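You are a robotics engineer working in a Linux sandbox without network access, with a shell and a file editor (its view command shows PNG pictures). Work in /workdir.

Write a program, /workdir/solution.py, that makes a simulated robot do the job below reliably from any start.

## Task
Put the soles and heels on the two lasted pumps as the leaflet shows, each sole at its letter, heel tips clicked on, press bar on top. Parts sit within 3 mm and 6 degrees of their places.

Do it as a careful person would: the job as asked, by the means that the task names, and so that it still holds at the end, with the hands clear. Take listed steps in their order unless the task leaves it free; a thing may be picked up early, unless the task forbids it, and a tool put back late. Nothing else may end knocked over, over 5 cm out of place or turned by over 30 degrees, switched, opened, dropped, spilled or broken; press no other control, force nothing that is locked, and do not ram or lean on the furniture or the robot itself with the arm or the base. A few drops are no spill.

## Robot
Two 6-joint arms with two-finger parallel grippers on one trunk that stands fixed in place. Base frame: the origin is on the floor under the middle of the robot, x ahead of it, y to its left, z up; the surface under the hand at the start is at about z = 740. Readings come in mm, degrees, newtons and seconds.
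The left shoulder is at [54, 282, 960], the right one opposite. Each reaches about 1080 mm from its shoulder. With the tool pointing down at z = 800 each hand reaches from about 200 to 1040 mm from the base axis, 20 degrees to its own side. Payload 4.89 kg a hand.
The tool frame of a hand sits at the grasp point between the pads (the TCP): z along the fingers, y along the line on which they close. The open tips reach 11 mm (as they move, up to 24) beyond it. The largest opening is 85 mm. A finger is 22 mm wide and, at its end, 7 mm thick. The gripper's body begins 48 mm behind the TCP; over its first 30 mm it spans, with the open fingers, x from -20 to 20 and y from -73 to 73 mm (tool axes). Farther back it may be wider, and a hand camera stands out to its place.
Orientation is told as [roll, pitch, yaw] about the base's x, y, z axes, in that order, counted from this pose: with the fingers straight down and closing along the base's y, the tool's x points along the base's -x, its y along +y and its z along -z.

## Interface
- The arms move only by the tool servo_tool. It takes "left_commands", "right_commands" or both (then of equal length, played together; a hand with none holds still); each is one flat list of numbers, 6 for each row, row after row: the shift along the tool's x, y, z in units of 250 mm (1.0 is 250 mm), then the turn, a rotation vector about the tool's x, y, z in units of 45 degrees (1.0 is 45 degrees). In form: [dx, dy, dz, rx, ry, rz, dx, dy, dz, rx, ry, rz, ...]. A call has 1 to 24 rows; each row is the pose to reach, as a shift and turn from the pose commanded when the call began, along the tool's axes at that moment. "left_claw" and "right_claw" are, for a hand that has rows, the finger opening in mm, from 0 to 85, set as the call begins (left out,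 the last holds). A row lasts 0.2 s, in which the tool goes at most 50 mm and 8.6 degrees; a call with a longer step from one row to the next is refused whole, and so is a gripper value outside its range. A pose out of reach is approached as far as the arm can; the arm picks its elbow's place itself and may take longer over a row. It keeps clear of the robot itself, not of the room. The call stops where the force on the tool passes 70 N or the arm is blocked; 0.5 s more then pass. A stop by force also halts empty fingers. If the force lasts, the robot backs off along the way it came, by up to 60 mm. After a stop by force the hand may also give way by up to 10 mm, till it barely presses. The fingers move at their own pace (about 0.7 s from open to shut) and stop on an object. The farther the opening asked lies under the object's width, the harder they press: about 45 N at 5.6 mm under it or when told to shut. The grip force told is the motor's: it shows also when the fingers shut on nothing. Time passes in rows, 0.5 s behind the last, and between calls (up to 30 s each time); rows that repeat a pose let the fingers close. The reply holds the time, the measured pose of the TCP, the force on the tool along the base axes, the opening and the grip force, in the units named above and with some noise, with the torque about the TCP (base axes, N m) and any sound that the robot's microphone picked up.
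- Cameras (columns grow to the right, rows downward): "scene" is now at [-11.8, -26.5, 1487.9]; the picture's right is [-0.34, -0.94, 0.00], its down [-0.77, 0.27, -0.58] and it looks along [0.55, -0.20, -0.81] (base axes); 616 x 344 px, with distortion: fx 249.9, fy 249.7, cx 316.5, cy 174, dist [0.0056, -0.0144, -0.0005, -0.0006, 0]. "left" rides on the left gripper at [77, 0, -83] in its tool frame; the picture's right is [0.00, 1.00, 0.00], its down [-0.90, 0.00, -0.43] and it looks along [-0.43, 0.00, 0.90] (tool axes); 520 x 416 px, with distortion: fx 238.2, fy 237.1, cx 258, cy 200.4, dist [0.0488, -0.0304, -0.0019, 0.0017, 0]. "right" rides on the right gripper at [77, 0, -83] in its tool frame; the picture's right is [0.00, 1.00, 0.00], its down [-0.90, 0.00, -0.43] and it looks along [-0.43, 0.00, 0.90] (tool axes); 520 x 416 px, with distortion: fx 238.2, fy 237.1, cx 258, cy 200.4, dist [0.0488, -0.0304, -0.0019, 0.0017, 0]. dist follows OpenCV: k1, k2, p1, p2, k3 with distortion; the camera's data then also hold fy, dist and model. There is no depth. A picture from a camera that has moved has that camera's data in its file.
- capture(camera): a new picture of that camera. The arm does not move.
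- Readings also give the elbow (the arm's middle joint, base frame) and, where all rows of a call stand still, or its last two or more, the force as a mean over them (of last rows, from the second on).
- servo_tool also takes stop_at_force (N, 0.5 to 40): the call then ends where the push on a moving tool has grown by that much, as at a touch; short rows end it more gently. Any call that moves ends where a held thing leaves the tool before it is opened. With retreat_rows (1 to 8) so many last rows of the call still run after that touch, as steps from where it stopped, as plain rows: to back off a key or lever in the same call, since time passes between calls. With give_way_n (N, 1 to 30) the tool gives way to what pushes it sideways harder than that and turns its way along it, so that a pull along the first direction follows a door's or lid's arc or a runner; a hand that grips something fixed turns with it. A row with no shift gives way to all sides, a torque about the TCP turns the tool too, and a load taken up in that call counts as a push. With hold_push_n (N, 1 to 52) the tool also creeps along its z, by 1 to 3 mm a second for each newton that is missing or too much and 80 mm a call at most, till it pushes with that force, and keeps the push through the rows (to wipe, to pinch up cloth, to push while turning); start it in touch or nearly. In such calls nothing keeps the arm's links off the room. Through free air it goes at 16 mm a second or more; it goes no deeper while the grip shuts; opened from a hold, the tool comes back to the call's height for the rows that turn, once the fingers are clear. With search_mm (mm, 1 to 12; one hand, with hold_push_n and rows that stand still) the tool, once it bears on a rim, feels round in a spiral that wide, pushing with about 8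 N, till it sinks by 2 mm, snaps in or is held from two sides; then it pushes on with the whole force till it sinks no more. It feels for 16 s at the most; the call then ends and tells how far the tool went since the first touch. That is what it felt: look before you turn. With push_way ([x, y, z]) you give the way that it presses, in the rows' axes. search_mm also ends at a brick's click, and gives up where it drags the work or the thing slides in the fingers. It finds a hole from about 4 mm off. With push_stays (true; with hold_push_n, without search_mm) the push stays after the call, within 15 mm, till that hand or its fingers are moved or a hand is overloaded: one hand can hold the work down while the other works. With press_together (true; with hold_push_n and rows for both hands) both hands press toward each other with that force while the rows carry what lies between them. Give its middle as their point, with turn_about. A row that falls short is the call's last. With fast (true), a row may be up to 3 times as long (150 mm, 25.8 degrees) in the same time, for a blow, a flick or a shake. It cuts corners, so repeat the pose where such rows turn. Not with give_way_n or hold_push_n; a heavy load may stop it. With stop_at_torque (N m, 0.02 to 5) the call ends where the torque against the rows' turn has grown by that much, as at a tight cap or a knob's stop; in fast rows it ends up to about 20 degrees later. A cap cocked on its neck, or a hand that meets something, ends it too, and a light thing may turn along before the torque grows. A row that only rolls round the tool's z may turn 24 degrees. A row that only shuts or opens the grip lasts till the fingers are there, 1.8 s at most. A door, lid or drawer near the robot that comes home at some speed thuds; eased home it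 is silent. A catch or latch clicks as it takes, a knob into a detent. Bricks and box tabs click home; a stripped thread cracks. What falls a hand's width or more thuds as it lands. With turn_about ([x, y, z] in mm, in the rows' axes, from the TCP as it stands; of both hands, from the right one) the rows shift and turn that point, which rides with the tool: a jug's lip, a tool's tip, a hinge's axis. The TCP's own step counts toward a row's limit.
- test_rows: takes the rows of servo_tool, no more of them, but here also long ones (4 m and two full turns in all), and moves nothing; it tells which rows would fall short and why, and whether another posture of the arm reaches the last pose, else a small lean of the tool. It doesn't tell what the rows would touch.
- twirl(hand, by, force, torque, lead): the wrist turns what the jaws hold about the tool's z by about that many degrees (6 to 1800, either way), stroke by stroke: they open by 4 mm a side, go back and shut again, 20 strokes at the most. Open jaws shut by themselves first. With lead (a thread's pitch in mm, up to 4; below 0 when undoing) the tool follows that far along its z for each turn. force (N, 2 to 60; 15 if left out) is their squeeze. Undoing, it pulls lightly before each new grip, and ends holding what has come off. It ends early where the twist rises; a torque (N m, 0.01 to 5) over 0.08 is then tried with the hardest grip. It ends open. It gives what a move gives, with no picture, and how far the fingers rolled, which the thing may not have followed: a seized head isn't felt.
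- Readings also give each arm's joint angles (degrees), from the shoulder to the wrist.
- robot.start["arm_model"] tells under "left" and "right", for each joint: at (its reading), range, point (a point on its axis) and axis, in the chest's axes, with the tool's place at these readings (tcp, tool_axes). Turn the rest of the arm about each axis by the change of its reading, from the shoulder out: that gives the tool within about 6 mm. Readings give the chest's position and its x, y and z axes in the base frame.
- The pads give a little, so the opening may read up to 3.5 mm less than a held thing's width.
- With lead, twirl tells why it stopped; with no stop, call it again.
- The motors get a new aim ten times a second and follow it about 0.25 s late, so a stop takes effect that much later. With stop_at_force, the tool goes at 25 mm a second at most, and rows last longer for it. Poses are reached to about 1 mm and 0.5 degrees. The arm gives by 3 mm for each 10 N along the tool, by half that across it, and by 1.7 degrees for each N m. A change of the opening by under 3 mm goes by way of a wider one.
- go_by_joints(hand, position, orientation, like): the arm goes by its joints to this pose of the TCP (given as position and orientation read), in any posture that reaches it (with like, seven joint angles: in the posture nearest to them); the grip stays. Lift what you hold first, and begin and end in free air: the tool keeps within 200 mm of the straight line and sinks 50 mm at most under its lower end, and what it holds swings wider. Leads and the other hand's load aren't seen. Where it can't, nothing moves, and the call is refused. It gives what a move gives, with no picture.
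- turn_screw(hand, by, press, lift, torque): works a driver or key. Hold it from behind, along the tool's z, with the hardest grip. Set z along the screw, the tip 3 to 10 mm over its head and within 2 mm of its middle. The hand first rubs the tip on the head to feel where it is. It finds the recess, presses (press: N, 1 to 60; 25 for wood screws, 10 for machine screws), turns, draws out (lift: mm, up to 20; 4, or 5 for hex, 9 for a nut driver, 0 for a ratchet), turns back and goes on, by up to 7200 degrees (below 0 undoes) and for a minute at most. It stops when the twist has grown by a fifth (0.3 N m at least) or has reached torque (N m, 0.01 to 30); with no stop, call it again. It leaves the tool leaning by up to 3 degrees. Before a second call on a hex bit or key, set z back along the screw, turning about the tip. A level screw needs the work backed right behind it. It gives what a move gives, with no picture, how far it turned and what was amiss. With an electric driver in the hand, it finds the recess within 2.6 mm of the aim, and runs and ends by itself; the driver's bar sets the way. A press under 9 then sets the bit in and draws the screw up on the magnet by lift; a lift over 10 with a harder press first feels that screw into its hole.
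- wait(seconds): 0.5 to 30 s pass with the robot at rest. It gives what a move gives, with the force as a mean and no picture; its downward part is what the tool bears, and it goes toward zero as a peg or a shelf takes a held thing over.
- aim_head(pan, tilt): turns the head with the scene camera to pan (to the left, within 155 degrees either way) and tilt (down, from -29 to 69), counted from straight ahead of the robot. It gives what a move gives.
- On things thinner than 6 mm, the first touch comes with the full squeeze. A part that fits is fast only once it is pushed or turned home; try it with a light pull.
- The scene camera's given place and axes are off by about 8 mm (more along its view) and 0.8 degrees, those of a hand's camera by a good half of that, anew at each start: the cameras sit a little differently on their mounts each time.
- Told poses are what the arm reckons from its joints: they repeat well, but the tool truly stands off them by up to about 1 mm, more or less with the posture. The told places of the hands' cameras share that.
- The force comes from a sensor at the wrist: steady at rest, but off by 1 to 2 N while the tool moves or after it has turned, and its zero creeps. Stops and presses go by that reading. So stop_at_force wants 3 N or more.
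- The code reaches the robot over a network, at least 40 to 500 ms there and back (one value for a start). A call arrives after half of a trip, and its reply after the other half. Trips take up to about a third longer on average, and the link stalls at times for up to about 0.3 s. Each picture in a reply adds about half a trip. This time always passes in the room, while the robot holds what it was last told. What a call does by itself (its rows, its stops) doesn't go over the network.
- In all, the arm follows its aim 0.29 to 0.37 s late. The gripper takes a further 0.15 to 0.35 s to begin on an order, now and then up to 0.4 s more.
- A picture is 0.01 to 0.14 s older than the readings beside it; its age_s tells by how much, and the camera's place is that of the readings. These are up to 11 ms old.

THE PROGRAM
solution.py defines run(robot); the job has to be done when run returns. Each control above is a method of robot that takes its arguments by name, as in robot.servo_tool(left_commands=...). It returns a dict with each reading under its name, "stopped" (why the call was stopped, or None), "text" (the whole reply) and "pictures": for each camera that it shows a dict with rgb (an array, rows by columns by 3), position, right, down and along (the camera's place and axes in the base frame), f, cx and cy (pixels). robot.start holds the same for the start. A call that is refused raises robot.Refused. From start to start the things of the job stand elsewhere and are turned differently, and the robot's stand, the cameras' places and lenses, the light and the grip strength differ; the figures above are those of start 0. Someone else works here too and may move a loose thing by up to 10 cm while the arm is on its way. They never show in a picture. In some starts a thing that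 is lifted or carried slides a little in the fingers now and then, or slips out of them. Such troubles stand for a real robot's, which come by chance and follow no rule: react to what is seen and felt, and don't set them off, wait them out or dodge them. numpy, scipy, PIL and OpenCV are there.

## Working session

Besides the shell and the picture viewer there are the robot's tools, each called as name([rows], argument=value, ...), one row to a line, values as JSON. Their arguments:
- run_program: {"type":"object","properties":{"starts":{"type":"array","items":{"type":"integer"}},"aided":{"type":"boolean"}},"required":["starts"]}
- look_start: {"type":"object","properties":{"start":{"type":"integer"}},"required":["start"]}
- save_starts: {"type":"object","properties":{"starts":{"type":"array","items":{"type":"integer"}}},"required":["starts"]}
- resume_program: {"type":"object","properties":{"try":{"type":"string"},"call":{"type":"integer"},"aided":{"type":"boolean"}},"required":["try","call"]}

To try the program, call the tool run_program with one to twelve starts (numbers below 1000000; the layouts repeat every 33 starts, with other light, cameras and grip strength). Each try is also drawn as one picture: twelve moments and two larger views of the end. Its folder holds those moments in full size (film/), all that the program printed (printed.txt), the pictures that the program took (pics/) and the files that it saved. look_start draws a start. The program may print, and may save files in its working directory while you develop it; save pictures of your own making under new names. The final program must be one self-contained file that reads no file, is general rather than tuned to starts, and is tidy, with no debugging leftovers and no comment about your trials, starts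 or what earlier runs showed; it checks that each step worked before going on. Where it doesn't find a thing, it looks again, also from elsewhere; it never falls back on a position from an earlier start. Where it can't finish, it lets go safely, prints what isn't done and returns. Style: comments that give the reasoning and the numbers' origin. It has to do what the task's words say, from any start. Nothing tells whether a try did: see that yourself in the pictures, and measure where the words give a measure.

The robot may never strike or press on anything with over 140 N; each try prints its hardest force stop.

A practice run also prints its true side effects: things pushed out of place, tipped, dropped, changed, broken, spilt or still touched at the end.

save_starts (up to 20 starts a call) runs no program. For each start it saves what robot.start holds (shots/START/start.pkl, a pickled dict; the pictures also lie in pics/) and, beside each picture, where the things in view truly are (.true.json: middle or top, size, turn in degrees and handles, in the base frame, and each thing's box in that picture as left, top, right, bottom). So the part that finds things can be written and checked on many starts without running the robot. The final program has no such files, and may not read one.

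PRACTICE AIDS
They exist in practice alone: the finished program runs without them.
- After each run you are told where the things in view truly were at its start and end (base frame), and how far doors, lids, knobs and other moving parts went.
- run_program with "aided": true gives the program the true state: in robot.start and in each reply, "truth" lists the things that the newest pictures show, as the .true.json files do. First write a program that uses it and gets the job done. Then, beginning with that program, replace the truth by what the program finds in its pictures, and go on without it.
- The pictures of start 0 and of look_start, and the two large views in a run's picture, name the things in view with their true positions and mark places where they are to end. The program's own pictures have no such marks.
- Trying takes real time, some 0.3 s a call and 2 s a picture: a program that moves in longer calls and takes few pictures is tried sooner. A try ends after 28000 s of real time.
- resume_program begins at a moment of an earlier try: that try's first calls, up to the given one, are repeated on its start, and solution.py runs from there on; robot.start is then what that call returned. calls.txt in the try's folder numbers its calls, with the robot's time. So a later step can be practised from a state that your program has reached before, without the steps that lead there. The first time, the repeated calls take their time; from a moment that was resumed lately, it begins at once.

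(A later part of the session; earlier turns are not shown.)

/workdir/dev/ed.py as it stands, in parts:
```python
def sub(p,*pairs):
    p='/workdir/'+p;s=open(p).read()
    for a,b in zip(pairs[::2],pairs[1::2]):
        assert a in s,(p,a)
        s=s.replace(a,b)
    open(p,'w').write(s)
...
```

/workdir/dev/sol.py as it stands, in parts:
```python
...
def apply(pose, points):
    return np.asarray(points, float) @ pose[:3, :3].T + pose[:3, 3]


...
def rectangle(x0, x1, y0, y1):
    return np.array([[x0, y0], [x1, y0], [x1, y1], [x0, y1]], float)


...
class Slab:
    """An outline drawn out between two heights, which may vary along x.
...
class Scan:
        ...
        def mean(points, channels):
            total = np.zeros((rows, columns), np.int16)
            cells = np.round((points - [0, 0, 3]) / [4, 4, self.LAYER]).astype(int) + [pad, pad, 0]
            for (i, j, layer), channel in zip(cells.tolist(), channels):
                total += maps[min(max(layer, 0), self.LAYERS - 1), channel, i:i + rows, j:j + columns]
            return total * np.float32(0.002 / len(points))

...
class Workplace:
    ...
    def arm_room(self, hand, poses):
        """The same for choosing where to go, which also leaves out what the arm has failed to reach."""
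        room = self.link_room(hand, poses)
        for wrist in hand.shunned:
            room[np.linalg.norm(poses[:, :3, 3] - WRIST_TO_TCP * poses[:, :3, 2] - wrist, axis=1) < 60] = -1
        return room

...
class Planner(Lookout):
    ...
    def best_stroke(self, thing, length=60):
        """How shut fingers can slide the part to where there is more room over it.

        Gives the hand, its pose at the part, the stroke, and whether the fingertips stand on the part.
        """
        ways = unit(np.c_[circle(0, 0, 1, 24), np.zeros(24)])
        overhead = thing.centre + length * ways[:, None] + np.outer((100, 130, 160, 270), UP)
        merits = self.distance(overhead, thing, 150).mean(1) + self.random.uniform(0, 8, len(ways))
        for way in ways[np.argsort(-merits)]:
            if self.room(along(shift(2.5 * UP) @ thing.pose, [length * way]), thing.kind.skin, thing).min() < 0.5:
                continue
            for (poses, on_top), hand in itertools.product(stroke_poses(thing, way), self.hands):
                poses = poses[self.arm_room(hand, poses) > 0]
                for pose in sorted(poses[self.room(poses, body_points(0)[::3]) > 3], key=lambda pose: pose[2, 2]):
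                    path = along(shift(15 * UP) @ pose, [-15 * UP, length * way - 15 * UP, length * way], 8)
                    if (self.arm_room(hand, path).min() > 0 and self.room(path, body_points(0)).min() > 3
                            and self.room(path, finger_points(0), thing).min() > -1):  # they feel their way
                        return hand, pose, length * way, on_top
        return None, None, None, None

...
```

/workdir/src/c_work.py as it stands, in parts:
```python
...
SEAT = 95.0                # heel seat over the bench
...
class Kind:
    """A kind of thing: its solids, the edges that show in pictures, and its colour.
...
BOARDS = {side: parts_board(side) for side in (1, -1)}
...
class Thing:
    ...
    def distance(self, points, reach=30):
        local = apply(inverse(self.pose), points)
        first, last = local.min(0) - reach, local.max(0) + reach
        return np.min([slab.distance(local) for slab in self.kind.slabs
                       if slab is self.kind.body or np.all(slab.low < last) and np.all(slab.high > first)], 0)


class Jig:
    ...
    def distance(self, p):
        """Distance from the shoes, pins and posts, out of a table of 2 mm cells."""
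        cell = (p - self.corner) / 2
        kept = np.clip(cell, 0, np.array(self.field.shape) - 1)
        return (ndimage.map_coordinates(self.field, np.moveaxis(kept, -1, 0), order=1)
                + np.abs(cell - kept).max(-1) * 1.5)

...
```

```bash
cd /workdir; cat build.sh; cat dev/trace.py; cat dev/sum.py; cat dev/ed.py; cat dev/fz4.py; ls runs | tail -30; df -h /workdir | tail -1
```

```text
#!/bin/bash
# usage: build.sh [extra files]  -> solution.py
cd /workdir
cat src/*.py "$@" > solution.py
cat src/*.py > dev/sol.py

# ---- dev wrapper: log and record ----
import pickle as _pk, time as _tm, traceback as _tb
_LOG=[];_REC=[]
def _f(v,n=1):return '('+' '.join(f'{x:.{n}f}' for x in np.ravel(v))+')'
def _p(T):return _f(T[:3,3])+_f(rotation_vector(T))
def _t(t):return f'{t.kind.name} {t.merit:.2f}{_f(t.centre,0)}h{heading_of(t.pose):.0f} t{angle(t.pose[:3,2],UP):.0f}' if t else 'None'
def _log(*a):_LOG.append(f'{len(_REC)} '+' '.join(str(x) for x in a))
_print=print
def print(*a):_log('PRINT',*a);a[0].startswith(('All','Stop')) and _print(a[0][:60])
def _g(g):
    if not g:return 'None'
    return f"{g.hand.name[0]} c{g.cost:.1f} tip{_f(apply(g.tool,[0,0,finger_reach(g.width)]))} z{_f(g.tool[:3,2],2)} x{_f(g.tool[:3,0],1)} w{g.width:.0f}/{g.opening:.0f} drop {g.drop} out{_f(g.way_out[1],0)}"
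def _wrap(cls,name,after=None,before=None):
    f=getattr(cls,name,None)
    if f is None:return
    def g(*a,**k):
        try:m=before(*a,**k) if before else None
        except Exception as e:m=None;_log('PRINT wrap: ',name,repr(e))
        r=f(*a,**k)
        try:after and after(r,m,*a,**k)
        except Exception as e:_log('PRINT wrap: ',name,repr(e))
        return r
    setattr(cls,name,g)
_W=[]
def _tr(k,T):
    c=apply(T,k.centre+([0,0,12.5] if k is BAR else 0));ts=[t for t in (_REC[-1][2].get('truth') or []) if t['name']==k.name]
    if not ts:return ''
    t=min(ts,key=lambda t:np.linalg.norm(t['centre']-c))
    if np.linalg.norm(t['centre']-c)>60:return ''
    return 'true'+_f(t['centre']-c)+'y%.0f t%s'%((t['yaw']+(0 if k is BAR else 90)-heading_of(T)+180)%360-180,t.get('tilt'))
def _play(r,m,h,poses,**o):
    claw=o.pop(h.name+'_claw',None)
    if not(o or r or (claw is not None and len(poses)==1 and claw<85)):return
    W=_W[0];x=''
    if h.grip and h.grip.goal is not None:g=h.grip;x='part'+_p(inverse(g.goal)@h.pose@inverse(g.tool))
    _log('   play',h.name[0],len(poses),'claw %.0f'%claw if claw is not None else '',*[f'{k[:9]}={v}' for k,v in o.items() if k!='push_way'],'STOP '+r[:60] if r else '','off'+_f(h.pose[:3,3]-poses[-1][:3,3]),'F'+_f(h.force),'w',h.opening,x,*[f'{k}={v}' for k,v in h.reply.items() if 'sound' in k or 'heard' in k])
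_wrap(Hand,'play',_play)
_wrap(Cobbler,'__init__',lambda r,m,W,*a:_W.insert(0,W))
_wrap(Cobbler,'find_jig',lambda r,m,W:_log('jig',_p(W.jig_pose),*[_p(h.mount_error)+_f(h.offset) for h in W.hands]))
_wrap(Cobbler,'survey',lambda r,m,W:_log('survey',' | '.join(_t(t) for t in W.things if not t.fitted and t.kind.name!='clutter')))
_wrap(Cobbler,'look_around',lambda r,m,W,*a,**k:_log('around',' | '.join(_t(t) for t in W.things if t not in m)),lambda W,*a,**k:list(W.things))
_wrap(Cobbler,'do',None,lambda W,s:_log('STEP',s.name,round(_tm.process_time())))
_wrap(Cobbler,'look_closely',lambda r,m,W,h,t,**k:None if t.fitted else _log(' close',h.name[0],_t(r),_tr(r.kind,r.pose) if r else ''))
_wrap(Cobbler,'pick',None,lambda W,t,g:_log(' pick',_g(g)))
_wrap(Cobbler,'free_spot',lambda r,m,*a:_log(' spot',_p(r[0]),'tilt %.0f'%angle(r[0][:3,2],UP)))
_fit=fit;_last=[0,0]
def fit(*a,**k):
    r=_fit(*a,**k);_last[0]=max(_last[0],r[1]);_last[1]+=1;return r
def _s0(W,g,*a):_last[:]=[0,0];return g.tool
_wrap(Cobbler,"sight",lambda r,m,W,g,*a:_log('  sight %.2f/%d'%tuple(_last),_p(m@inverse(g.tool)),'SLID' if r else '',_tr(g.kind,g.hand.pose@inverse(g.tool))),_s0)
_wrap(Cobbler,'inspect',lambda r,m,W,s,*a:_log(' inspect',_p(shift(-s.kind.centre)@inverse(s.goal)@s.thing.pose@shift(s.kind.centre)),round(s.thing.merit,2),_tr(s.kind,s.goal)))
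_wrap(Cobbler,'gauge',lambda r,m,W,s:_log(' gauge %.2f'%r,_tr(s.kind,s.goal)))
_wrap(Cobbler,'touch',lambda r,m,W,s,*a:_log('   play touch %.2f'%r))
_wrap(Hand,'rise',lambda r,m,h,d,*a:d<3 and _log('   play rise %.2f %.2f'%(d,h.pose[2,3]-m),_f(h.force)),lambda h,*a:h.pose[2,3])
for _n in('square_up','press','lay_down','rake'):_wrap(Cobbler,_n,None,lambda W,*a,_n=_n:_log(' '+_n.upper()))
class _Spy:
    def __init__(s,r):s._r=r
    def __getattr__(s,n):
        f=getattr(s._r,n)
        if n in('start','Refused'):return f
        def g(**k):
            r=f(**k);c=dict(r)
            if c.get('pictures'):c['pictures']={a:dict(b,rgb=None) for a,b in c['pictures'].items()}
            _REC.append((n,k,c));return r
        return g
_run=run
def run(robot):
    try:_run(_Spy(robot))
    except Exception:
        _LOG.append(_tb.format_exc());_print("CRASH",_tb.format_exc()[-300:])
    finally:
        open('log.txt','w').write('\n'.join(_LOG)+'\n')
        if 'replay' not in type(robot).__dict__:_pk.dump((robot.start,_REC),open('rec.pkl','wb'))
_ov=oversize;_gr=grain_of
def oversize(k,T,p):
    r=_ov(k,T,p);_log(' FACE oversize %.2f'%r,p[0].hand.name,'H%.0f'%(p[0].pose[2,3]-T[2,3]),_tr(k,T));return r
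def grain_of(k,T,p):
    r=_gr(k,T,p);o=_W[0].grains.get(k)
    if k is not TRIM:_log(' FACE' if len(p)>4 else '  ref',k.name,'now %.2f'%r.agreement,'ref %.2f direct %.2f'%(o.agreement,correlation(o.pattern,r.pattern)) if o else '',p[0].hand.name,'H%.0f'%(p[0].pose[2,3]-T[2,3]),_tr(k,T))
    return r
_wrap(Cobbler,'lies_on_back',lambda r,m,W,t:_log(' VERDICT',r,_t(t)))
"""sum.py runprefix : only the noteworthy log lines"""
import sys,glob,re
for d in sorted(glob.glob(f'/workdir/runs/{sys.argv[1]}*')):
    L=open(d+'/log.txt').read().split('\n');out=[];step='';last=None
    for i,l in enumerate(L):
        w=l.split()
        if len(w)<2:continue
        if w[1]=='STEP':step=' '.join(w[2:-1]).replace(' on pump','').split(' ',1)[1];continue
        if w[1] in('PRINT','SQUARE_UP','PRESS','LAY_DOWN','RAKE') or 'SLID' in l or ('hold_push' in l and 'hold_push=5' not in l) or not w[0].isdigit():
            t=re.sub(r'\s+',' ',l)
            if w[1]=='PRINT':t=w[0]+' '+t.split(': ',1)[-1][:60]
            if 'hold_push' in l:t=w[0]+(' SEARCH' if 'search' in l else ' PUSH')
            if 'SLID' in l:t=w[0]+' SLID'
            key=(step,t.split(' ',1)[-1])
            if key==last:out[-1]+='+'
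            else:out.append((f'[{step}] ' if not last or last[0]!=step else '')+t)
            last=key
    print(d.split('/')[-1],'last:',step,'|','; '.join(out)[-1500:])
def sub(p,*pairs):
    p='/workdir/'+p;s=open(p).read()
    for a,b in zip(pairs[::2],pairs[1::2]):
        assert a in s,(p,a)
        s=s.replace(a,b)
    open(p,'w').write(s)
def between(p,a,b,new):
    p='/workdir/'+p;s=open(p).read();i=s.index(a);j=s.index(b,i+1) if b else len(s)
    open(p,'w').write(s[:i]+new+s[j:])
"""First plans for all parts of the natural layouts (rough poses from the logs), old against new."""
import sys;sys.path.insert(0,'dev')
if len(sys.argv)>1:import sol_old;sys.modules['sol']=sol_old
from fuzz import *
L={}
for d in sorted(glob.glob('runs/02[0-6]_*/log.txt')):L[int(re.search(r'start(\d+)',d)[1])%33]=d[:-8]
for n,d in sorted(L.items()):
    world(d)
    for s in leaflet():
        if not W.loose(s.kind):continue
        W.random=np.random.default_rng(0);t=max(W.loose(s.kind),key=lambda t:s.side*t.centre[1]);t0=time.process_time();g=W.plan(t,s)
        print(n,s.name,'|',g and '%.1f %s %s w%.0f/%.0f %s'%(g.cost,g.hand.name,g.goal is not None,g.width,g.opening,'up' if g.way_in[2]>44.99 else 'tool'),'| %.1f'%(time.process_time()-t0),flush=True)
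        W.things.remove(t);x=Thing(s.kind,W.jig_pose@s.places[0]);x.fitted=True;W.things.append(x)
030_start314
031_start324
031_start325
031_start326
031_start327
031_start328
031_start329
031_start330
031_start331
032_start332
032_start333
032_start334
032_start335
032_start336
032_start337
032_start338
032_start339
033_start337
034_start337
035_start337
036_start324
036_start325
036_start326
036_start327
036_start328
036_start330
036_start331
036_start333
036_start337
036_start339
/dev/vda        252G   11G   71G  14% /
```

```bash
cd /workdir; cat src/a_base.py src/f_arm.py; sed -n 1,80p src/e_scan.py
```

```text
"""Fit soles and heels to two lasted pumps, in the leaflet's order.

Every part is a known rigid shape. Its pose comes from fitting that shape's edges to pictures of
the hand cameras: where it lies, again in the fingers just before it goes on, and once more when it
is on. Units are mm, degrees and newtons; a pose is a 4 x 4 matrix.
"""
import collections
import contextlib
import copy
import functools
import itertools

import cv2
import numpy as np
from scipy import ndimage
from scipy.spatial.transform import Rotation

# ------------------------------------------------------------------------------------------------
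# Poses
# ------------------------------------------------------------------------------------------------

UP = np.array([0.0, 0.0, 1.0])


def unit(v):
    v = np.asarray(v, float)
    return v / np.maximum(np.linalg.norm(v, axis=-1, keepdims=True), 1e-9)


def thinned(items, count):
    return items[np.linspace(0, len(items), min(count, len(items)), endpoint=False).astype(int)]


def shift(x, y=None, z=None):
    pose = np.eye(4)
    pose[:3, 3] = x if y is None else (x, y, z)
    return pose


def turn(vector, about=(0.0, 0.0, 0.0)):
    """The turn by a rotation vector (degrees) about a point."""
    pose = np.eye(4)
    pose[:3, :3] = cv2.Rodrigues(np.radians(np.asarray(vector, float)))[0]
    pose[:3, 3] = about - pose[:3, :3] @ about
    return pose


def flat(position, heading):
    return shift(position) @ turn([0, 0, heading])


def inverse(pose):
    out = np.eye(4)
    out[:3, :3] = pose[:3, :3].T
    out[:3, 3] = -pose[:3, 3] @ pose[:3, :3]
    return out


def apply(pose, points):
    return np.asarray(points, float) @ pose[:3, :3].T + pose[:3, 3]


def apply_each(poses, points):
    return points @ np.ascontiguousarray(poses[:, :3, :3].swapaxes(1, 2)) + poses[:, None, :3, 3]


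def rotation_vector(pose):
    return Rotation.from_matrix(pose[:3, :3]).as_rotvec(degrees=True)


def angle(a, b):
    return float(np.degrees(np.arccos(np.clip(unit(a) @ unit(b), -1, 1))))


def heading_of(pose):
    return float(np.degrees(np.arctan2(pose[1, 0], pose[0, 0])))


def swing(a, b):
    """The rotation vector of the shortest turn that takes direction a to direction b."""
    return unit(np.cross(a, b)) * angle(a, b)


def gap(a, b, point=(0.0, 0.0, 0.0)):
    """How far two poses are apart: mm at a point that rides with them, and degrees."""
    return (float(np.linalg.norm(apply(a, point) - apply(b, point))),
            float(np.linalg.norm(rotation_vector(inverse(a) @ b))))


# ------------------------------------------------------------------------------------------------
# The arms
# ------------------------------------------------------------------------------------------------

DOWN = np.diag([-1.0, 1.0, -1.0, 1.0])  # the tool at orientation [0, 0, 0]
# Link lengths, from the arm model that the robot tells.
UPPER_ARM, FOREARM, WRIST_SIDE, WRIST_LINK, WRIST_TO_TCP = 425.0, 392.0, 134.0, 100.0, 242.0
ROLL_LIMIT = 168.0  # the last joint ends at 175


class Hand:
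    """One arm: what it was told, what it reads, and where its links stand for a pose of the tool."""

    def __init__(self, robot, name, events):
        self.robot, self.name, self.events = robot, name, events
        self.side = 1 if name == "left" else -1
        self.base = np.add(robot.start["chest position"], robot.start["arm_model"][name]["point"][0])
        self.mount_error = np.eye(4)
        self.offset = np.zeros(3)  # makes this arm's reckoning agree with the other's
        self.greens = []  # the bench's colour in each of this camera's pictures
        self.grip = None  # while it holds something
        self.shunned = []  # places of the wrist that the arm failed to reach
        self.read(robot.start)
        self.claw = 85.0

    def read(self, reply):
        self.reply = reply
        self.pose = shift(np.add(reply[self.name + "_position"], self.offset))
        self.pose[:3, :3] = (Rotation.from_euler("xyz", reply[self.name + "_orientation"], degrees=True).as_matrix()
                             @ DOWN[:3, :3])
        self.opening = float(reply[self.name + "_grip_width"])
        self.force = np.array(reply[self.name + "_wrist_force"], float)
        self.events += [str(reply[key]) for key in ("heard", "stopped") if reply.get(key)]

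    def correct(self, offset):
        self.offset = self.offset + offset
        self.pose = shift(offset) @ self.pose

    def look(self):
        return Picture(self.robot.capture(camera=self.name)["pictures"][self.name], self)

    def play(self, poses, **options):
        """Run through the poses, a row each. Gives the reason if that was stopped."""
        for first in range(0, max(len(poses) - 1, 1), 23):  # each further call begins with the last one's end
            if first and max(gap(self.pose, poses[first])) > 12:
                return "it fell short"
            rows = [inverse(self.pose) @ pose for pose in poses[first:first + 24]]
            numbers = np.concatenate([np.r_[row[:3, 3] / 250, rotation_vector(row) / 45] for row in rows])
            try:
                self.read(self.robot.servo_tool(**{self.name + "_commands": numbers.tolist()}, **options))
            except self.robot.Refused as refusal:
                return str(refusal)
            if self.reply["stopped"]:
                return self.reply["stopped"]
        return None

    def set_claw(self, opening):
        self.claw = float(np.clip(opening, 0, 85))
        self.play([self.pose], **{self.name + "_claw": self.claw})

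    def feel(self, goal, force, stride=1.5, way=-UP):
        """Go slowly along a line to the goal, till something pushes back. Says whether that happened."""
        left = max((goal - self.pose)[:3, 3] @ unit(way), 0)
        rests = np.linspace(left, 0, int(left / stride) + 2)[1:]
        return bool(self.play([shift(-rest * unit(way)) @ goal for rest in rests], stop_at_force=force))

    def push(self, force, **options):
        self.play([self.pose] * 4, hold_push_n=force, push_way=(-UP @ self.pose[:3, :3]).tolist(), **options)

    def rise(self, height, step=15.0):
        self.play(self.line(shift(height * UP) @ self.pose, step))

    def line(self, goal, step=40.0, twist=8.0):
        """Rows along the straight way to the goal."""
        distance, degrees = gap(self.pose, goal)
        count = int(max(1, np.ceil(distance / step), np.ceil(degrees / twist)))
        way = inverse(self.pose) @ goal
        return [self.pose @ shift(way[:3, 3] * k / count) @ turn(rotation_vector(way) * k / count)
                for k in range(1, count + 1)]

    def wrist_axes(self, position, pointing):
        """The wrist's centre, the normal of the arm's plane, and the last but one joint's axis."""
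        wrist = position - WRIST_TO_TCP * pointing - self.base
        out = np.maximum(np.hypot(wrist[..., 0], wrist[..., 1]), WRIST_SIDE + 1)
        bearing = np.arctan2(wrist[..., 1], wrist[..., 0]) + self.side * np.arcsin(WRIST_SIDE / out)
        normal = np.stack([-np.sin(bearing), np.cos(bearing), 0 * bearing], -1)
        return wrist, normal, unit(np.cross(pointing, normal))

    def posture(self, poses):
        """For poses of the tool: balls that hold the links, the last joint's angle, and the leeway left."""
        position, pointing = poses[..., :3, 3], poses[..., :3, 2]
        wrist, normal, axis = self.wrist_axes(position, pointing)
        knuckle = wrist - WRIST_LINK * axis
        end = knuckle + self.side * 127 * normal  # of the forearm
        ahead = np.cross(normal, UP)
        out = np.sum(end * ahead, -1)
        span = np.hypot(out, end[..., 2])
        raised = np.arctan2(end[..., 2], out) + np.arccos(np.clip(
            (UPPER_ARM ** 2 + span ** 2 - FOREARM ** 2) / (2 * UPPER_ARM * span), -1, 1))
        elbow = UPPER_ARM * (np.cos(raised)[..., None] * ahead + np.sin(raised)[..., None] * UP)
        roll = np.degrees(np.arctan2(np.sum(poses[..., :3, 1] * axis, -1), -np.sum(poses[..., :3, 0] * axis, -1)))
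        # Neither stretched nor folded up, and away from the wrist's singular posture.
        leeway = np.min([805 - span, span - 215, out - 130, 2 * (ROLL_LIMIT - np.abs(roll)),
                         200 * (0.9 - np.abs(np.sum(pointing * normal, -1)))], 0)
        balls = np.stack([elbow, (elbow + end) / 2, end, knuckle, wrist, wrist + 60 * pointing,
                          wrist + 115 * pointing], -2) + self.base
        return balls, roll, leeway

    BALL_RADII = np.array([70, 45, 60, 60, 60, 44, 46.0])

    def with_roll(self, position, pointing, roll):
        """The tool pose that has this angle of the last joint."""
        pointing = unit(pointing)
        axis = self.wrist_axes(np.asarray(position, float), pointing)[2]
        pose = shift(position)
        pose[:3, :3] = np.c_[-axis, np.cross(axis, pointing), pointing]
        return pose @ turn([0, 0, roll])

    def sweep(self, start, goal, step=45.0):
        """Rows from one pose to another, turning the way round that the last joint allows."""
        rolls = self.posture(np.array([start, goal]))[1]
        count = int(max(1, gap(start, goal)[0] / step + 1, abs(rolls[1] - rolls[0]) / 10))
        while True:
            poses = [self.with_roll(start[:3, 3] * (1 - t) + goal[:3, 3] * t, start[:3, 2] * (1 - t) + goal[:3, 2] * t,
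                                    rolls[0] * (1 - t) + rolls[1] * t) for t in np.linspace(0, 1, count + 1)]
            widest = max(gap(a, b)[1] for a, b in zip(poses, poses[1:]))
            if widest < 8.3:
                return poses[1:]
            count = int(count * widest / 8.2) + 1


# ------------------------------------------------------------------------------------------------
# Finding things on the bench
# ------------------------------------------------------------------------------------------------

class Scan:
    """Edges and colours of several pictures, thrown onto level planes over a part of the bench.

    A real edge falls on the same spot from every view in the plane of its own height, so a shape
    is looked for by summing along its rim through these planes.
    """
    CELL, LAYER, LAYERS = 2.0, 6.0, 10

    def __init__(self, place, pictures, low, high, kinds, floor=BENCH):
        self.pictures, self.floor = pictures, floor
        self.masks = [picture.past_shoes(place.jig, place.jig_pose) if floor == BENCH else picture.free
                      for picture in pictures]
        self.corner = np.r_[low[:2], floor + 3]
        self.steps = np.array([self.CELL, self.CELL, self.LAYER])
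        self.size = np.r_[np.ceil(np.subtract(high[:2], low[:2]) / self.CELL), self.LAYERS].astype(int)
        self.grid = np.float32(np.moveaxis(np.indices(self.size[:2]), 0, -1) * self.CELL + self.corner[:2])
        self.seen = np.zeros((self.LAYERS, *self.size[:2]), np.float32)
        self.edges = np.zeros((2, *self.seen.shape), np.float32)
        self.tints = {colour: np.zeros(self.seen.shape, np.float16)
                      for colour in {"green"} | {guise.colour for kind in kinds for guise in kind.guises}}
        for picture, mask in zip(pictures, self.masks):
            self.add(picture, mask)
        self.indoors = place.jig.room_distance(apply(inverse(place.jig_pose), np.insert(self.grid, 2, BENCH, -1))) > 2
        share = self.indoors / (self.seen + 0.01)
        self.edges *= share
        for colour, tint in self.tints.items():
            self.tints[colour] = np.uint8(tint * share * 100 + 0.5)  # per cent, to save memory

    def add(self, picture, mask):
        eye = picture.pose[:3, 3]
        height = eye[2] - BENCH
        first, last = (np.clip((eye[:2] + side * 1.4 * height - self.corner[:2]) / self.CELL, 0, self.size[:2])
                       .astype(int) for side in (-1, 1))
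        if np.any(last - first < 5):
            return
        window = np.s_[first[0]:last[0], first[1]:last[1]]
        smooth = cv2.GaussianBlur(picture.opponent, (0, 0), 170 / height)
        likenesses = [picture.likeness(colour) for colour in self.tints]
        steep = np.float32((300 / height) / (1 + np.sum((self.grid[window] - eye[:2]) ** 2, -1) / height ** 2) ** 3)
        for layer in range(self.LAYERS):
            plane = np.insert(self.grid[window], 2, self.corner[2] + layer * self.LAYER, -1)
            pixels = np.float32(picture.project(plane))
            plan = sample(smooth, pixels)
            dx, dy = (cv2.Sobel(plan, cv2.CV_32F, *order, scale=1 / 8) for order in ((0, 1), (1, 0)))
            # Twice the edge's angle, so that it doesn't matter which side is the lighter one.
            doubled = [product @ np.ones(3, np.float32) for product in (dx * dx - dy * dy, 2 * dx * dy)]
            strongest = cv2.dilate(np.hypot(*doubled), np.ones((3, 3))) + 3.5 ** 2
            weight = sample(np.float32(mask), pixels) * steep
            shares = [1] + [d / strongest for d in doubled] + [sample(likeness, pixels) for likeness in likenesses]
            for total, share in zip([self.seen, *self.edges, *self.tints.values()], shares):
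                total[layer][window] += weight * share

    def read(self, volume, points):
        cells = np.moveaxis((points - self.corner) / self.steps, -1, 0)[[2, 0, 1]]
        return ndimage.map_coordinates(volume, cells, float, order=1, mode="nearest")

    def score(self, kind, poses):
        """How well each pose's rim lies on edges and its face on the kind's colour."""
        edges = np.vstack([thinned(kind.rim, 48), thinned(kind.marks, 12)])
        rim, face = apply_each(poses, edges[:, 0]), apply_each(poses, thinned(kind.face, 24))
        along = apply_each(poses, edges[:, 1]) - poses[:, None, :3, 3]
        doubled = 2 * np.arctan2(along[..., 0], -along[..., 1])
        on_edges = self.read(self.edges[0], rim) * np.cos(doubled) + self.read(self.edges[1], rim) * np.sin(doubled)
        return on_edges.mean(1) * (0.4 + 0.006 * self.read(self.tints[kind.colour], face).mean(1))

    def sweep(self, kind):
        """Try every place, heading and rest in 4 mm steps. Gives scores with poses, the best first."""
        bins = np.float32(np.arange(8) * np.pi / 4)
        pad = int(1.5 * kind.radius / 4) + 2
        maps = [[np.int16(cv2.dilate(np.maximum(cos * np.cos(a) + sin * np.sin(a), 0), np.ones((3, 3)))[::2, ::2] * 500)
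                 for a in bins] + [np.int16(tint[::2, ::2]) * 5]
                for cos, sin, tint in zip(*self.edges, self.tints[kind.colour])]
        maps = np.pad(maps, [(0, 0), (0, 0), (pad, pad), (pad, pad)])
        rows, columns = np.array(maps.shape[2:]) - 2 * pad

        def mean(points, channels):
```

```bash
cd /workdir; cat src/b_shapes.py src/c_work.py; cat dev/x5.py dev/z5.py
```

```text
# ------------------------------------------------------------------------------------------------
# Solids. All dimensions of the work were measured in calibrated close-up pictures.
# ------------------------------------------------------------------------------------------------

def join_distances(a, b):
    """Signed distance to a solid, from the signed distances in two perpendicular directions."""
    return np.hypot(np.maximum(a, 0), np.maximum(b, 0)) + np.minimum(np.maximum(a, b), 0)


def circle(x, y, radius, corners=12):
    a = np.arange(corners) * 2 * np.pi / corners
    radius = radius / np.cos(np.pi / corners)  # the sides' middles, which get sampled, lie on it
    return np.c_[x + radius * np.cos(a), y + radius * np.sin(a)]


def rectangle(x0, x1, y0, y1):
    return np.array([[x0, y0], [x1, y0], [x1, y1], [x0, y1]], float)


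def mirrored(half):
    """A counter-clockwise outline from its left half, given from back to front."""
    half = np.array(half, float)
    return np.vstack([half * [1, -1], half[::-1]])


def level(height):
    return height if callable(height) else lambda x: np.full(np.shape(x), float(height))


class Slab:
    """An outline drawn out between two heights, which may vary along x.

    With `head`, the top has that smaller outline, so the sides lean in.
    """

    def __init__(self, outline, bottom, top, head=None):
        self.outline, self.bottom, self.top = outline, level(bottom), level(top)
        self.head = outline if head is None else head
        x = np.linspace(outline[:, 0].min(), outline[:, 0].max(), 30)
        self.low = np.r_[outline.min(0), self.bottom(x).min()]
        self.high = np.r_[outline.max(0), self.top(x).max()]
        self.corner = self.low[:2] - 12
        size = np.ceil((self.high[:2] + 12 - self.corner) * 2).astype(int)  # half-mm cells
        inside = np.zeros(size[::-1], np.uint8)
        cv2.fillPoly(inside, [np.int32((outline - self.corner) * 32)], 1, shift=4)
        self.field = (cv2.distanceTransform(1 - inside, cv2.DIST_L2, 5)
                      - cv2.distanceTransform(inside, cv2.DIST_L2, 5) + inside) / 2

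    def across(self, p):
        """Signed distance from the outline, as seen from above."""
        cell = (p[..., :2] - self.corner) * 2
        kept = np.clip(cell, 0, np.array(self.field.shape[::-1]) - 1)
        i = (kept + 0.5).astype(int)
        near = self.field[i[..., 1], i[..., 0]]
        beyond = np.maximum(np.maximum(self.low[:2] - p[..., :2], p[..., :2] - self.high[:2]), 0)
        far = np.hypot(beyond[..., 0], beyond[..., 1])
        return np.where(far > 0, np.maximum(near, far), near)

    def distance(self, p):
        x = np.clip(p[..., 0], self.low[0], self.high[0])
        return join_distances(self.across(p), np.maximum(self.bottom(x) - p[..., 2], p[..., 2] - self.top(x)))

    def edges(self, spacing=2.5, hollow=False):
        """Samples of the upper and the lower rim.

        Each has: point, tangent, normal of the flat face, normal of the side, and the way to the
        other rim. A hollow slab is a hole or a pocket: its sides and its floor face inward.
        """
        count = len(self.outline)
        lengths = np.linalg.norm(np.roll(self.outline, -1, 0) - self.outline, axis=1)
        steps = np.where(lengths < 0.5, 0, np.maximum(1, np.round(lengths / spacing))).astype(int)
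        i = np.repeat(np.arange(count), steps)
        share = np.concatenate([(np.arange(n) + 0.5) / max(n, 1) for n in steps])[:, None]

        def rim(outline, height):
            way = outline[(i + 1) % count] - outline[i]
            p = outline[i] + share * way
            slope = np.clip(height(p[:, 0] + 0.5) - height(p[:, 0] - 0.5), -0.6, 0.6)
            return (np.c_[p, height(p[:, 0])], unit(np.c_[way, slope * way[:, 0]]),
                    unit(np.c_[-slope, 0 * slope, 1 + 0 * slope]))

        upper, along, face = rim(self.head, self.top)
        lower, along_below, floor = rim(self.outline, self.bottom)
        sign = -1 if hollow else 1
        side = sign * unit(np.cross(along, upper - lower))
        return (np.stack([upper, along, face, side, lower - upper], 1),
                np.stack([lower, along_below, -sign * floor, side, upper - lower], 1))

    def face_points(self, spacing, margin):
        x, y = np.meshgrid(*(np.arange(self.low[k] + margin + 0.5, self.high[k], spacing) for k in (0, 1)))
        p = np.c_[x.ravel(), y.ravel(), self.top(x.ravel())]
        return p[self.across(p) <= -margin]


# ------------------------------------------------------------------------------------------------
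# The work. A shoe's frame lies on its heel seat midway between the two pins, x toward the toe.
# ------------------------------------------------------------------------------------------------

BENCH = 740.0
SEAT = 95.0                # heel seat over the bench
SHOE_Y = 56.0              # each shoe's pins, from the jig's middle; +y is the one lettered L
PINS, PIN_TOP = (-12.0, 12.0), 41.0
POCKET = np.array([163.2, 6.3])   # middle of the cork's and the pad's pocket on the left shoe
POST_Y, POST_TOP = 116.0, 70.0
RISE = 36.0                # forepart over the heel seat
RECESS = 3.0               # depth of the shank's groove and the cork's pocket
STEEL, LEATHER = 2.0, 3.0  # thickness of shank and outsole
FORESOLE = 2.0             # the outsole's raised forepart, with the pad's pocket in it


def arch(x):
    """Height of the shoe's bottom along its length; shank and outsole follow it."""
    t = np.clip((np.asarray(x) - 26.3) / 109.2, 0, 1)
    return RISE * t * t * (3 - 2 * t)


def heel_outline(back, front, half):
    a = np.linspace(0, np.pi / 2, 13)
    round_end = np.c_[back + 1.03 * half * (1 - np.cos(a) ** 0.87), half * np.sin(a) ** 0.87]
    return mirrored(np.vstack([round_end, [front, half]]))


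def pad_outline(play=0.0):
    return mirrored([[-23 - play, 14 + 0.5 * play], [-15 - 0.3 * play, 20.4 + play],
                     [4 + 0.3 * play, 17.4 + play], [23 + play, 8 + 0.65 * play]])


def shank_outline():
    a = np.linspace(0, np.pi / 2, 5)
    return mirrored(np.vstack([np.c_[-15.2 - 5.6 * np.cos(a), 7 * np.sin(a)],
                               np.c_[116.2 + 5.3 * np.cos(a), 7 * np.sin(a)][::-1]]))


SOLE_X = np.array([-27.5, -24, -19, -13, -5, 5, 16, 28, 42, 56, 68, 80, 90, 100, 112, 124, 134, 144,
                   156, 168, 180, 200, 218.8])
SOLE_INNER = np.array([9.4, 15.9, 20.6, 23.5, 25.8, 27.1, 26.4, 24.3, 22.4, 21.8, 19.9, 18.4, 18.3, 21.2,
                       25.7, 27.9, 29.7, 29.9, 28.1, 25.5, 20.5, 11.3, 2.8])
SOLE_OUTER = np.array([9.4, 15.9, 20.6, 23.5, 25.8, 27.1, 26.4, 24.3, 22.4, 21.6, 22.5, 23.9, 26.1, 30.8,
                       37.0, 40.6, 42.9, 43.0, 40.4, 36.3, 29.2, 15.2, 1.5])


def sole_outline(side):
    left, right = (SOLE_OUTER, SOLE_INNER)[::side]
    return np.vstack([[[-29.4, 0]], np.c_[SOLE_X, -right], np.c_[SOLE_X, left][::-1]])


def hole_rims(top, places=PINS, radius=2.83):
    return [Slab(circle(x, 0, radius), 0 if top else -4, top).edges(hollow=True)[0] for x in places]


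class Kind:
    """A kind of thing: its solids, the edges that show in pictures, and its colour.

    `marks` are edges within the outline, such as holes, which tell one end from the other.
    `rests` are the rolls and pitches (toe down) at which the search for it begins; the first is
    how it lies on the bare bench. Where it looks different once it has fallen over, it has further `guises`.
    """

    def __init__(self, name, colour, slabs, marks=(), rests=((0, 0),), spacing=2.5):
        self.name, self.colour, self.slabs = name, colour, slabs
        self.rests = [turn([0, pitch, 0]) @ turn([roll, 0, 0]) for roll, pitch in rests]
        self.guises = [self]
        body = self.body = slabs[0]
        self.rim, under = body.edges(spacing)
        self.marks = np.vstack([self.rim[:0], *marks])
        self.edges = np.vstack([self.rim, under, self.marks])
        self.centre = (body.low + body.high) / 2
        self.radius = float(np.max(body.high - body.low)) / 2
        self.face = body.face_points(max(np.sqrt(cv2.contourArea(np.float32(body.outline)) / 70), 4), 2.5)
        self.skin = np.vstack([self.rim[::2, 0], under[::2, 0]])


def on_edge(shank, side):
    """A shank on edge mirrors the bench in its faces; all that shows is its upper edge, a bright line."""
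    guise = copy.copy(shank)
    guise.colour, guise.rests, guise.marks = "line", [turn([90 * side, 0, 0])], shank.marks[:0]
    upper = shank.edges[side * shank.edges[:, 0, 1] > 5]
    guise.face = (upper[:, 0] + upper[:, 4] / 2)[:len(upper) // 2]
    upper[:, 0] += 0.5 * upper[:, 2]  # blur widens so thin a line
    upper[:, 4] *= 10
    guise.rim = guise.edges = upper
    return guise


def rolled(kind, roll):
    """The guise of a part that has fallen on its side or on its back."""
    guise = copy.copy(kind)
    guise.rests = [turn([roll, 0, 0]) @ rest for rest in kind.rests[:3]]
    if roll == 180:
        count = len(kind.rim)
        guise.rim, guise.marks = kind.edges[count:2 * count], np.vstack(hole_rims(0)) * [1, -1, -1]
        guise.edges = np.vstack([kind.edges[:2 * count], guise.marks])
        guise.face = np.c_[kind.face[:, :2], kind.body.bottom(kind.face[:, 0])]
    return guise


def outsole(name, side):
    body = Slab(sole_outline(side), arch, lambda x: arch(x) + LEATHER + FORESOLE * (x > 134))
    pocket = Slab(pad_outline(1.6) + POCKET * [1, side], RISE + LEATHER, RISE + LEATHER + FORESOLE)
    return Kind(name, "leather", [body], hole_rims(LEATHER) + [pocket.edges(4, hollow=True)[0]],
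                ((0, 12.5), (0, 7), (0, 0), (30, 8), (-30, 8)), 4)


def heel_part(name, colour, foot, head, height, pierced=True):
    return Kind(name, colour, [Slab(heel_outline(*foot), 0, height, heel_outline(*head))],
                hole_rims(height) if pierced else ())


def parts_board(side):
    """The board with its rests for the outsole and the shank, and the pedestals of the thin parts."""
    rests = [(-116, -76, -97, -65, 14), (44, 68, -105, -57, 49), (-144, -104, -2, 8, 14), (-9, -4, -11, 17, 50),
             (38, 62, -7, 13, 14), (116, 140, -7, 13, 14), (-56, -28, 69, 93, 14), (114, 140, 69, 93, 14)]
    slabs = [Slab(rectangle(x0, x1, *sorted((side * y0, side * y1))), 0, top) for x0, x1, y0, y1, top in rests]
    return Kind("parts board", "board", [Slab(rectangle(-162, 162, -122, 122), 0, 6)] + slabs,
                [slab.edges(5)[0] for slab in slabs[:4]], spacing=10)


SHANK = Kind("steel shank", "steel", [Slab(shank_outline(), arch, lambda x: arch(x) + STEEL)],
             hole_rims(STEEL), ((0, 20.5), (0, 13), (0, 0)))
CORK = Kind("cork filler", "cork", [Slab(pad_outline(), 0, 3)])
PAD = Kind("grip pad", "black", [Slab(pad_outline(), 0, 5)])
SOLES = {1: outsole("left outsole", 1), -1: outsole("right outsole", -1)}
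BLOCK = heel_part("heel block", "maroon", (-28.1, 27.1, 25.5), (-25.6, 24.7, 23.0), 16)
TRIM = heel_part("heel trim", "brass", (-25.42, 24.72, 22.92), (-25.05, 24.35, 22.55), 4)
LIFT = heel_part("heel lift", "pine", (-24.9, 24.4, 22.5), (-23.7, 23.1, 21.3), 12)
TIP = heel_part("heel tip", "black", (-23.6, 23.1, 21.1), (-23.2, 22.7, 20.7), 8, pierced=False)
KNOB = Slab(circle(0, 0, 11.5, 20), 10, 35)
BAR = Kind("press bar", "yellow", [Slab(rectangle(-130, 130, -12, 12), 0, 10), KNOB],
           hole_rims(10, (-POST_Y, POST_Y), 4.6) + [KNOB.edges(3)[0]], spacing=4)
BOARDS = {side: parts_board(side) for side in (1, -1)}
PLATE = Kind("jig plate", "blue", [Slab(rectangle(-62.2, 211.3, -128, 128), -SEAT, 8 - SEAT)]
             + [Slab(circle(x, y, 8), -SEAT, 14 - SEAT) for x in (-45, 195) for y in (-112, 112)], spacing=8)

SHANK.guises += [on_edge(SHANK, 1), on_edge(SHANK, -1)]
BAR.guises += [rolled(BAR, 90)]
for two_sided in (SHANK, *SOLES.values(), BLOCK, LIFT, TIP):
    two_sided.guises.append(rolled(two_sided, 180))
THIN = (CORK, PAD, TRIM)  # to the search, these are the same either way up

STOCK = {SHANK: 2, CORK: 2, SOLES[1]: 1, SOLES[-1]: 1, PAD: 2, BLOCK: 2, TRIM: 2, LIFT: 2, TIP: 2, BAR: 1}


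class Step:
    """A part and its place in the jig's frame. `entry` is how high over it the part meets its guides."""

    def __init__(self, kind, side, height):
        self.kind, self.side = kind, side
        self.pinned = kind not in (CORK, PAD)
        self.recess = {SHANK: RECESS, CORK: RECESS, PAD: FORESOLE}.get(kind, 0)
        x, y = POCKET if kind in (CORK, PAD, BAR) else (0, 0)
        self.places = [flat([x, side * (SHOE_Y + y), height], a) for a in ((90, -90) if kind is BAR else (0,))]
        self.entry = POST_TOP - height if kind is BAR else PIN_TOP - height if self.pinned else self.recess
        self.clear = self.entry + 30
        self.name = kind.name + {1: " on pump L", -1: " on pump R", 0: ""}[side]
        self.thing = self.goal = None  # once it has been put on
        self.moves = 0  # how often a part has first had to be moved or turned over


def leaflet():
    """The steps in the leaflet's order, with each part's height over the heel seat."""
    layers = [(SHANK, -RECESS), (CORK, RISE - RECESS), (None, 0), (PAD, RISE + LEATHER),
              (BLOCK, LEATHER), (TRIM, LEATHER + 16), (LIFT, LEATHER + 20), (TIP, LEATHER + 32)]
    return ([Step(kind or SOLES[side], side, height) for kind, height in layers for side in (1, -1)]
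            + [Step(BAR, 0, RISE + LEATHER + 5)])


SURE = 0.65  # seen from near, a shape gets a merit of under 0.6 on the wrong thing, about 0.9 on the right one


class Thing:
    def __init__(self, kind, pose, merit=1.0):
        self.kind, self.guise, self.pose, self.merit, self.fitted = kind.guises[0], kind, pose, merit, False
        self.centre = apply(pose, kind.centre)
        self.on_back = None  # whether a thin part lies the wrong way up, once that is known
        corners = apply(pose, [c for slab in kind.slabs for c in itertools.product(*zip(slab.low, slab.high))])
        self.low, self.high = corners.min(0), corners.max(0)

    def encloses(self, points, margin):
        return np.all((points > self.low - margin) & (points < self.high + margin), -1)

    def overlaps(self, other):
        """Whether the two can only be sightings of one and the same thing."""
        small, large = sorted((self, other), key=lambda thing: thing.kind.radius)
        stacked = abs(self.centre[2] - other.centre[2]) > self.kind.centre[2] + other.kind.centre[2] - 2
        if (small.kind.radius < 0.6 * large.kind.radius and small.merit > SURE
                or stacked and self.kind is not other.kind and min(self.merit, other.merit) > SURE):
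            return False  # one lies on the other
        return max(np.mean(a.distance(apply(b.pose, b.kind.face)) < (9 if a.kind is b.kind else 3))
                   for a, b in ((self, other), (other, self))) > 0.6

    def distance(self, points, reach=30):
        local = apply(inverse(self.pose), points)
        first, last = local.min(0) - reach, local.max(0) + reach
        return np.min([slab.distance(local) for slab in self.kind.slabs
                       if slab is self.kind.body or np.all(slab.low < last) and np.all(slab.high > first)], 0)


class Jig:
    """The plate with the two pumps, and the corner of the room that it is bolted into.

    Its frame lies midway between the two shoes' frames.
    """
    centre = np.array([75.0, 0.0, 0.0])

    def __init__(self):
        def last(x):
            return np.interp(x, [-29, 0, 50, 80, 110, 140, 170, 200, 219], [-55, -66, -65, -50, -28, -10, 2, 18, 30])

        self.shoes, self.rods, hollows = [], [], []
        for side in (1, -1):
            y = side * SHOE_Y
            self.shoes.append(Slab(sole_outline(side) * [1, 1.015] + [0, y], last, arch))
            hollows += [Slab(pad_outline(1.6) + POCKET * [1, side] + [0, y], RISE - RECESS, RISE),
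                        Slab(rectangle(-22.7, 134.8, y - 9, y + 9), lambda x: arch(x) - RECESS, arch)]
            self.rods += [(x, y, 2.5, PIN_TOP) for x in PINS] + [(POCKET[0], side * POST_Y, 4, POST_TOP)]
            self.rods += [(16, y, 14, -50), (156, side * 62, 10, 0)]  # the lasts' stands
        self.edges = np.vstack([rim for hollow in hollows for rim in hollow.edges(3.5, hollow=True)]
                               + [shoe.edges(8)[0] for shoe in self.shoes] + [PLATE.edges])
        self.pale = np.vstack([hollow.face_points(11, 2) for hollow in hollows])
        bottoms = np.vstack([shoe.face_points(11, 2) for shoe in self.shoes])
        self.maroon = bottoms[np.all([hollow.across(bottoms) > 2 for hollow in hollows], 0)]
        self.corner = np.array([-130.0, -200.0, -100.0])
        section = np.moveaxis(np.mgrid[0:1, 0:200, 0:125], 0, -1)[0] * 2.0 + self.corner
        self.field = np.array([np.float32(self.exact_distance(section + [2 * i, 0, 0])) for i in range(210)])

    def exact_distance(self, p):
        return np.min([shoe.distance(p) for shoe in self.shoes]
                      + [join_distances(np.hypot(p[..., 0] - x, p[..., 1] - y) - radius, p[..., 2] - top)
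                         for x, y, radius, top in self.rods], 0)

    def distance(self, p):
        """Distance from the shoes, pins and posts, out of a table of 2 mm cells."""
        cell = (p - self.corner) / 2
        kept = np.clip(cell, 0, np.array(self.field.shape) - 1)
        return (ndimage.map_coordinates(self.field, np.moveaxis(kept, -1, 0), order=1)
                + np.abs(cell - kept).max(-1) * 1.5)

    @staticmethod
    def room_distance(p):
        """Distance from the right wall, the back wall and the leaflet, which leans back on a ledge."""
        x, y, z = p[..., 0], p[..., 1], p[..., 2]
        slope = 0.893 * (252 - x) + 0.451 * (z - 35)
        front = np.maximum(slope, join_distances(250 - x, 20 - z))
        leaflet = join_distances(front, np.abs(y) - 225)
        return np.minimum(np.minimum(y + 480.5, 412.5 - x), leaflet)


import sys;sys.path.insert(0,'dev')
from fake import *
import rec
s,R=rec.load('019_start99')
W=Cobbler(Fake(s));W.jig_pose=shift(587,-170,835);W.things=[Thing(PLATE,W.jig_pose)]
for st in leaflet():
    st.hand=W.hands[0];st.goal=W.jig_pose@st.places[0];st.thing=Thing(st.kind,st.goal);st.thing.fitted=True;W.things.append(st.thing)
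    if st.recess:print(st.name,W.gauge(st))
    if st.recess or st.kind in SOLES.values():W.square_up(st)
    if not st.recess:print(st.name,W.press(st,12))
W.withdraw()
import sys;sys.path.insert(0,'dev')
from fuzz import *
from fake import Fake
world('runs/022_start155')
t=Thing(CORK,W.jig_pose@flat([68,90,-85],76));W.things.append(t)
W.robot=Fake(W.robot.start)
for h in W.hands:h.robot=W.robot;h.offset*=0;h.read(W.robot.start)
try:W.rake(t)
except Setback as e:print(e,W.things[-1].centre-W.jig_pose[:3,3])
t=min(W.loose(SHANK),key=lambda t:t.centre[1]);h,p,st,top=W.best_stroke(t);print(t.centre-W.jig_pose[:3,3],h.name,p,st,top)
s=leaflet()[2];t=W.loose(CORK)[0];g=W.plan(t,s);g.hand.grip=g;g.taken=g.tool;W.things.remove(t);g.hand.set_claw(20)
try:W.put_on(g,s);print(s.thing.centre)
except Setback as e:print(e)
```

```bash
cd /workdir; cp -r src dev/src_036b; ./build.sh; cp dev/sol.py dev/sol_old.py; python - <<'E'
import sys;sys.path.insert(0,'dev')
from ed import *
sub('src/i_grip.py',
'''        merits = self.distance(overhead, thing, 150).mean(1) + self.random.uniform(0, 8, len(ways))
''','''        merits = self.distance(overhead, thing, 150).mean(1) + self.random.uniform(0, 8, len(ways))
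        on_board = any(other.distance(apply(thing.pose, thing.kind.skin)).min() < 3
                       for other in self.things if other.kind in BOARDS.values())
''',
'''                poses = poses[self.arm_room(hand, poses) > 0]
                for pose in sorted(''','''                if on_top and on_board:  # the board would be drawn along
                    break
                poses = poses[self.arm_room(hand, poses) > 0]
                for pose in sorted(''')
sub('src/c_work.py',
'''PLATE = Kind("jig plate", "blue", [Slab(rectangle(-62.2, 211.3, -128, 128), -SEAT, 8 - SEAT)]
''','''# The plate's edge shows 8 mm over the bench, but what lies on it is 10 mm up.
PLATE = Kind("jig plate", "blue", [Slab(rectangle(-62.2, 211.3, -128, 128), -SEAT, top - SEAT) for top in (8, 10)]
''')
E
./build.sh; (OMP_NUM_THREADS=1 timeout 550 python dev/fz4.py > /tmp/new.txt 2>&1 &); OMP_NUM_THREADS=1 timeout 550 python dev/fz4.py old > /tmp/old.txt 2>&1; sleep 15; diff <(cut -d'|' -f1,2 /tmp/old.txt) <(cut -d'|' -f1,2 /tmp/new.txt); wc -l /tmp/old.txt /tmp/new.txt; grep -v True /tmp/new.txt
```

```text
340c340
< 21 steel shank on pump L | 14.0 right True w14/30 tool 
---
> 21 steel shank on pump L | 16.2 right False w13/19 tool 
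  542 /tmp/old.txt
  542 /tmp/new.txt
 1084 total
8 heel lift on pump L | 2.4 left False w45/61 up | 1.4
9 steel shank on pump R | 5.1 right False w14/30 up | 1.0
10 steel shank on pump R | 7.7 right False w14/30 up | 1.0
11 heel lift on pump R | 11.1 right False w57/73 tool | 1.0
12 steel shank on pump R | 13.4 right False w13/19 tool | 1.9
13 right outsole on pump R | 9.2 right False w54/64 up | 2.1
16 left outsole on pump L | 12.4 right False w73/85 up | 2.0
18 steel shank on pump R | 0.8 right False w14/30 up | 1.2
20 cork filler on pump L | 11.6 right False w47/63 up | 2.6
21 steel shank on pump L | 16.2 right False w13/19 tool | 1.6
21 steel shank on pump R | 13.6 right False w13/19 tool | 0.8
23 steel shank on pump R | 12.4 right False w14/20 up | 7.3
23 right outsole on pump R | 0.3 right False w45/61 up | 1.0
30 steel shank on pump R | 3.2 right False w14/30 up | 0.7
32 steel shank on pump L | None | 11.0
```

```bash
cd /workdir; cp dev/src_036b/c_work.py src/c_work.py; ./build.sh dev/trace.py; awk 'length>120' src/*.py; OMP_NUM_THREADS=1 timeout 200 python dev/z5.py | tail -12; OMP_NUM_THREADS=1 timeout 300 python dev/x5.py | tail -3
```

```text
the cork filler couldn't be gripped where it lay, and has been slid out [ 54.8 139.3 -83.5]
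[ 161.7 -141.   -84. ] right [[  -0.    -0.8    0.6  649. ]
 [  -1.     0.1    0.1 -312.2]
 [  -0.1   -0.6   -0.8  765.2]
 [   0.     0.     0.     1. ]] [60.  0.  0.] False
[ 750.5 -107.7  869.5]
heel tip on pump L -2.0
heel tip on pump R -2.0
press bar -2.0
```

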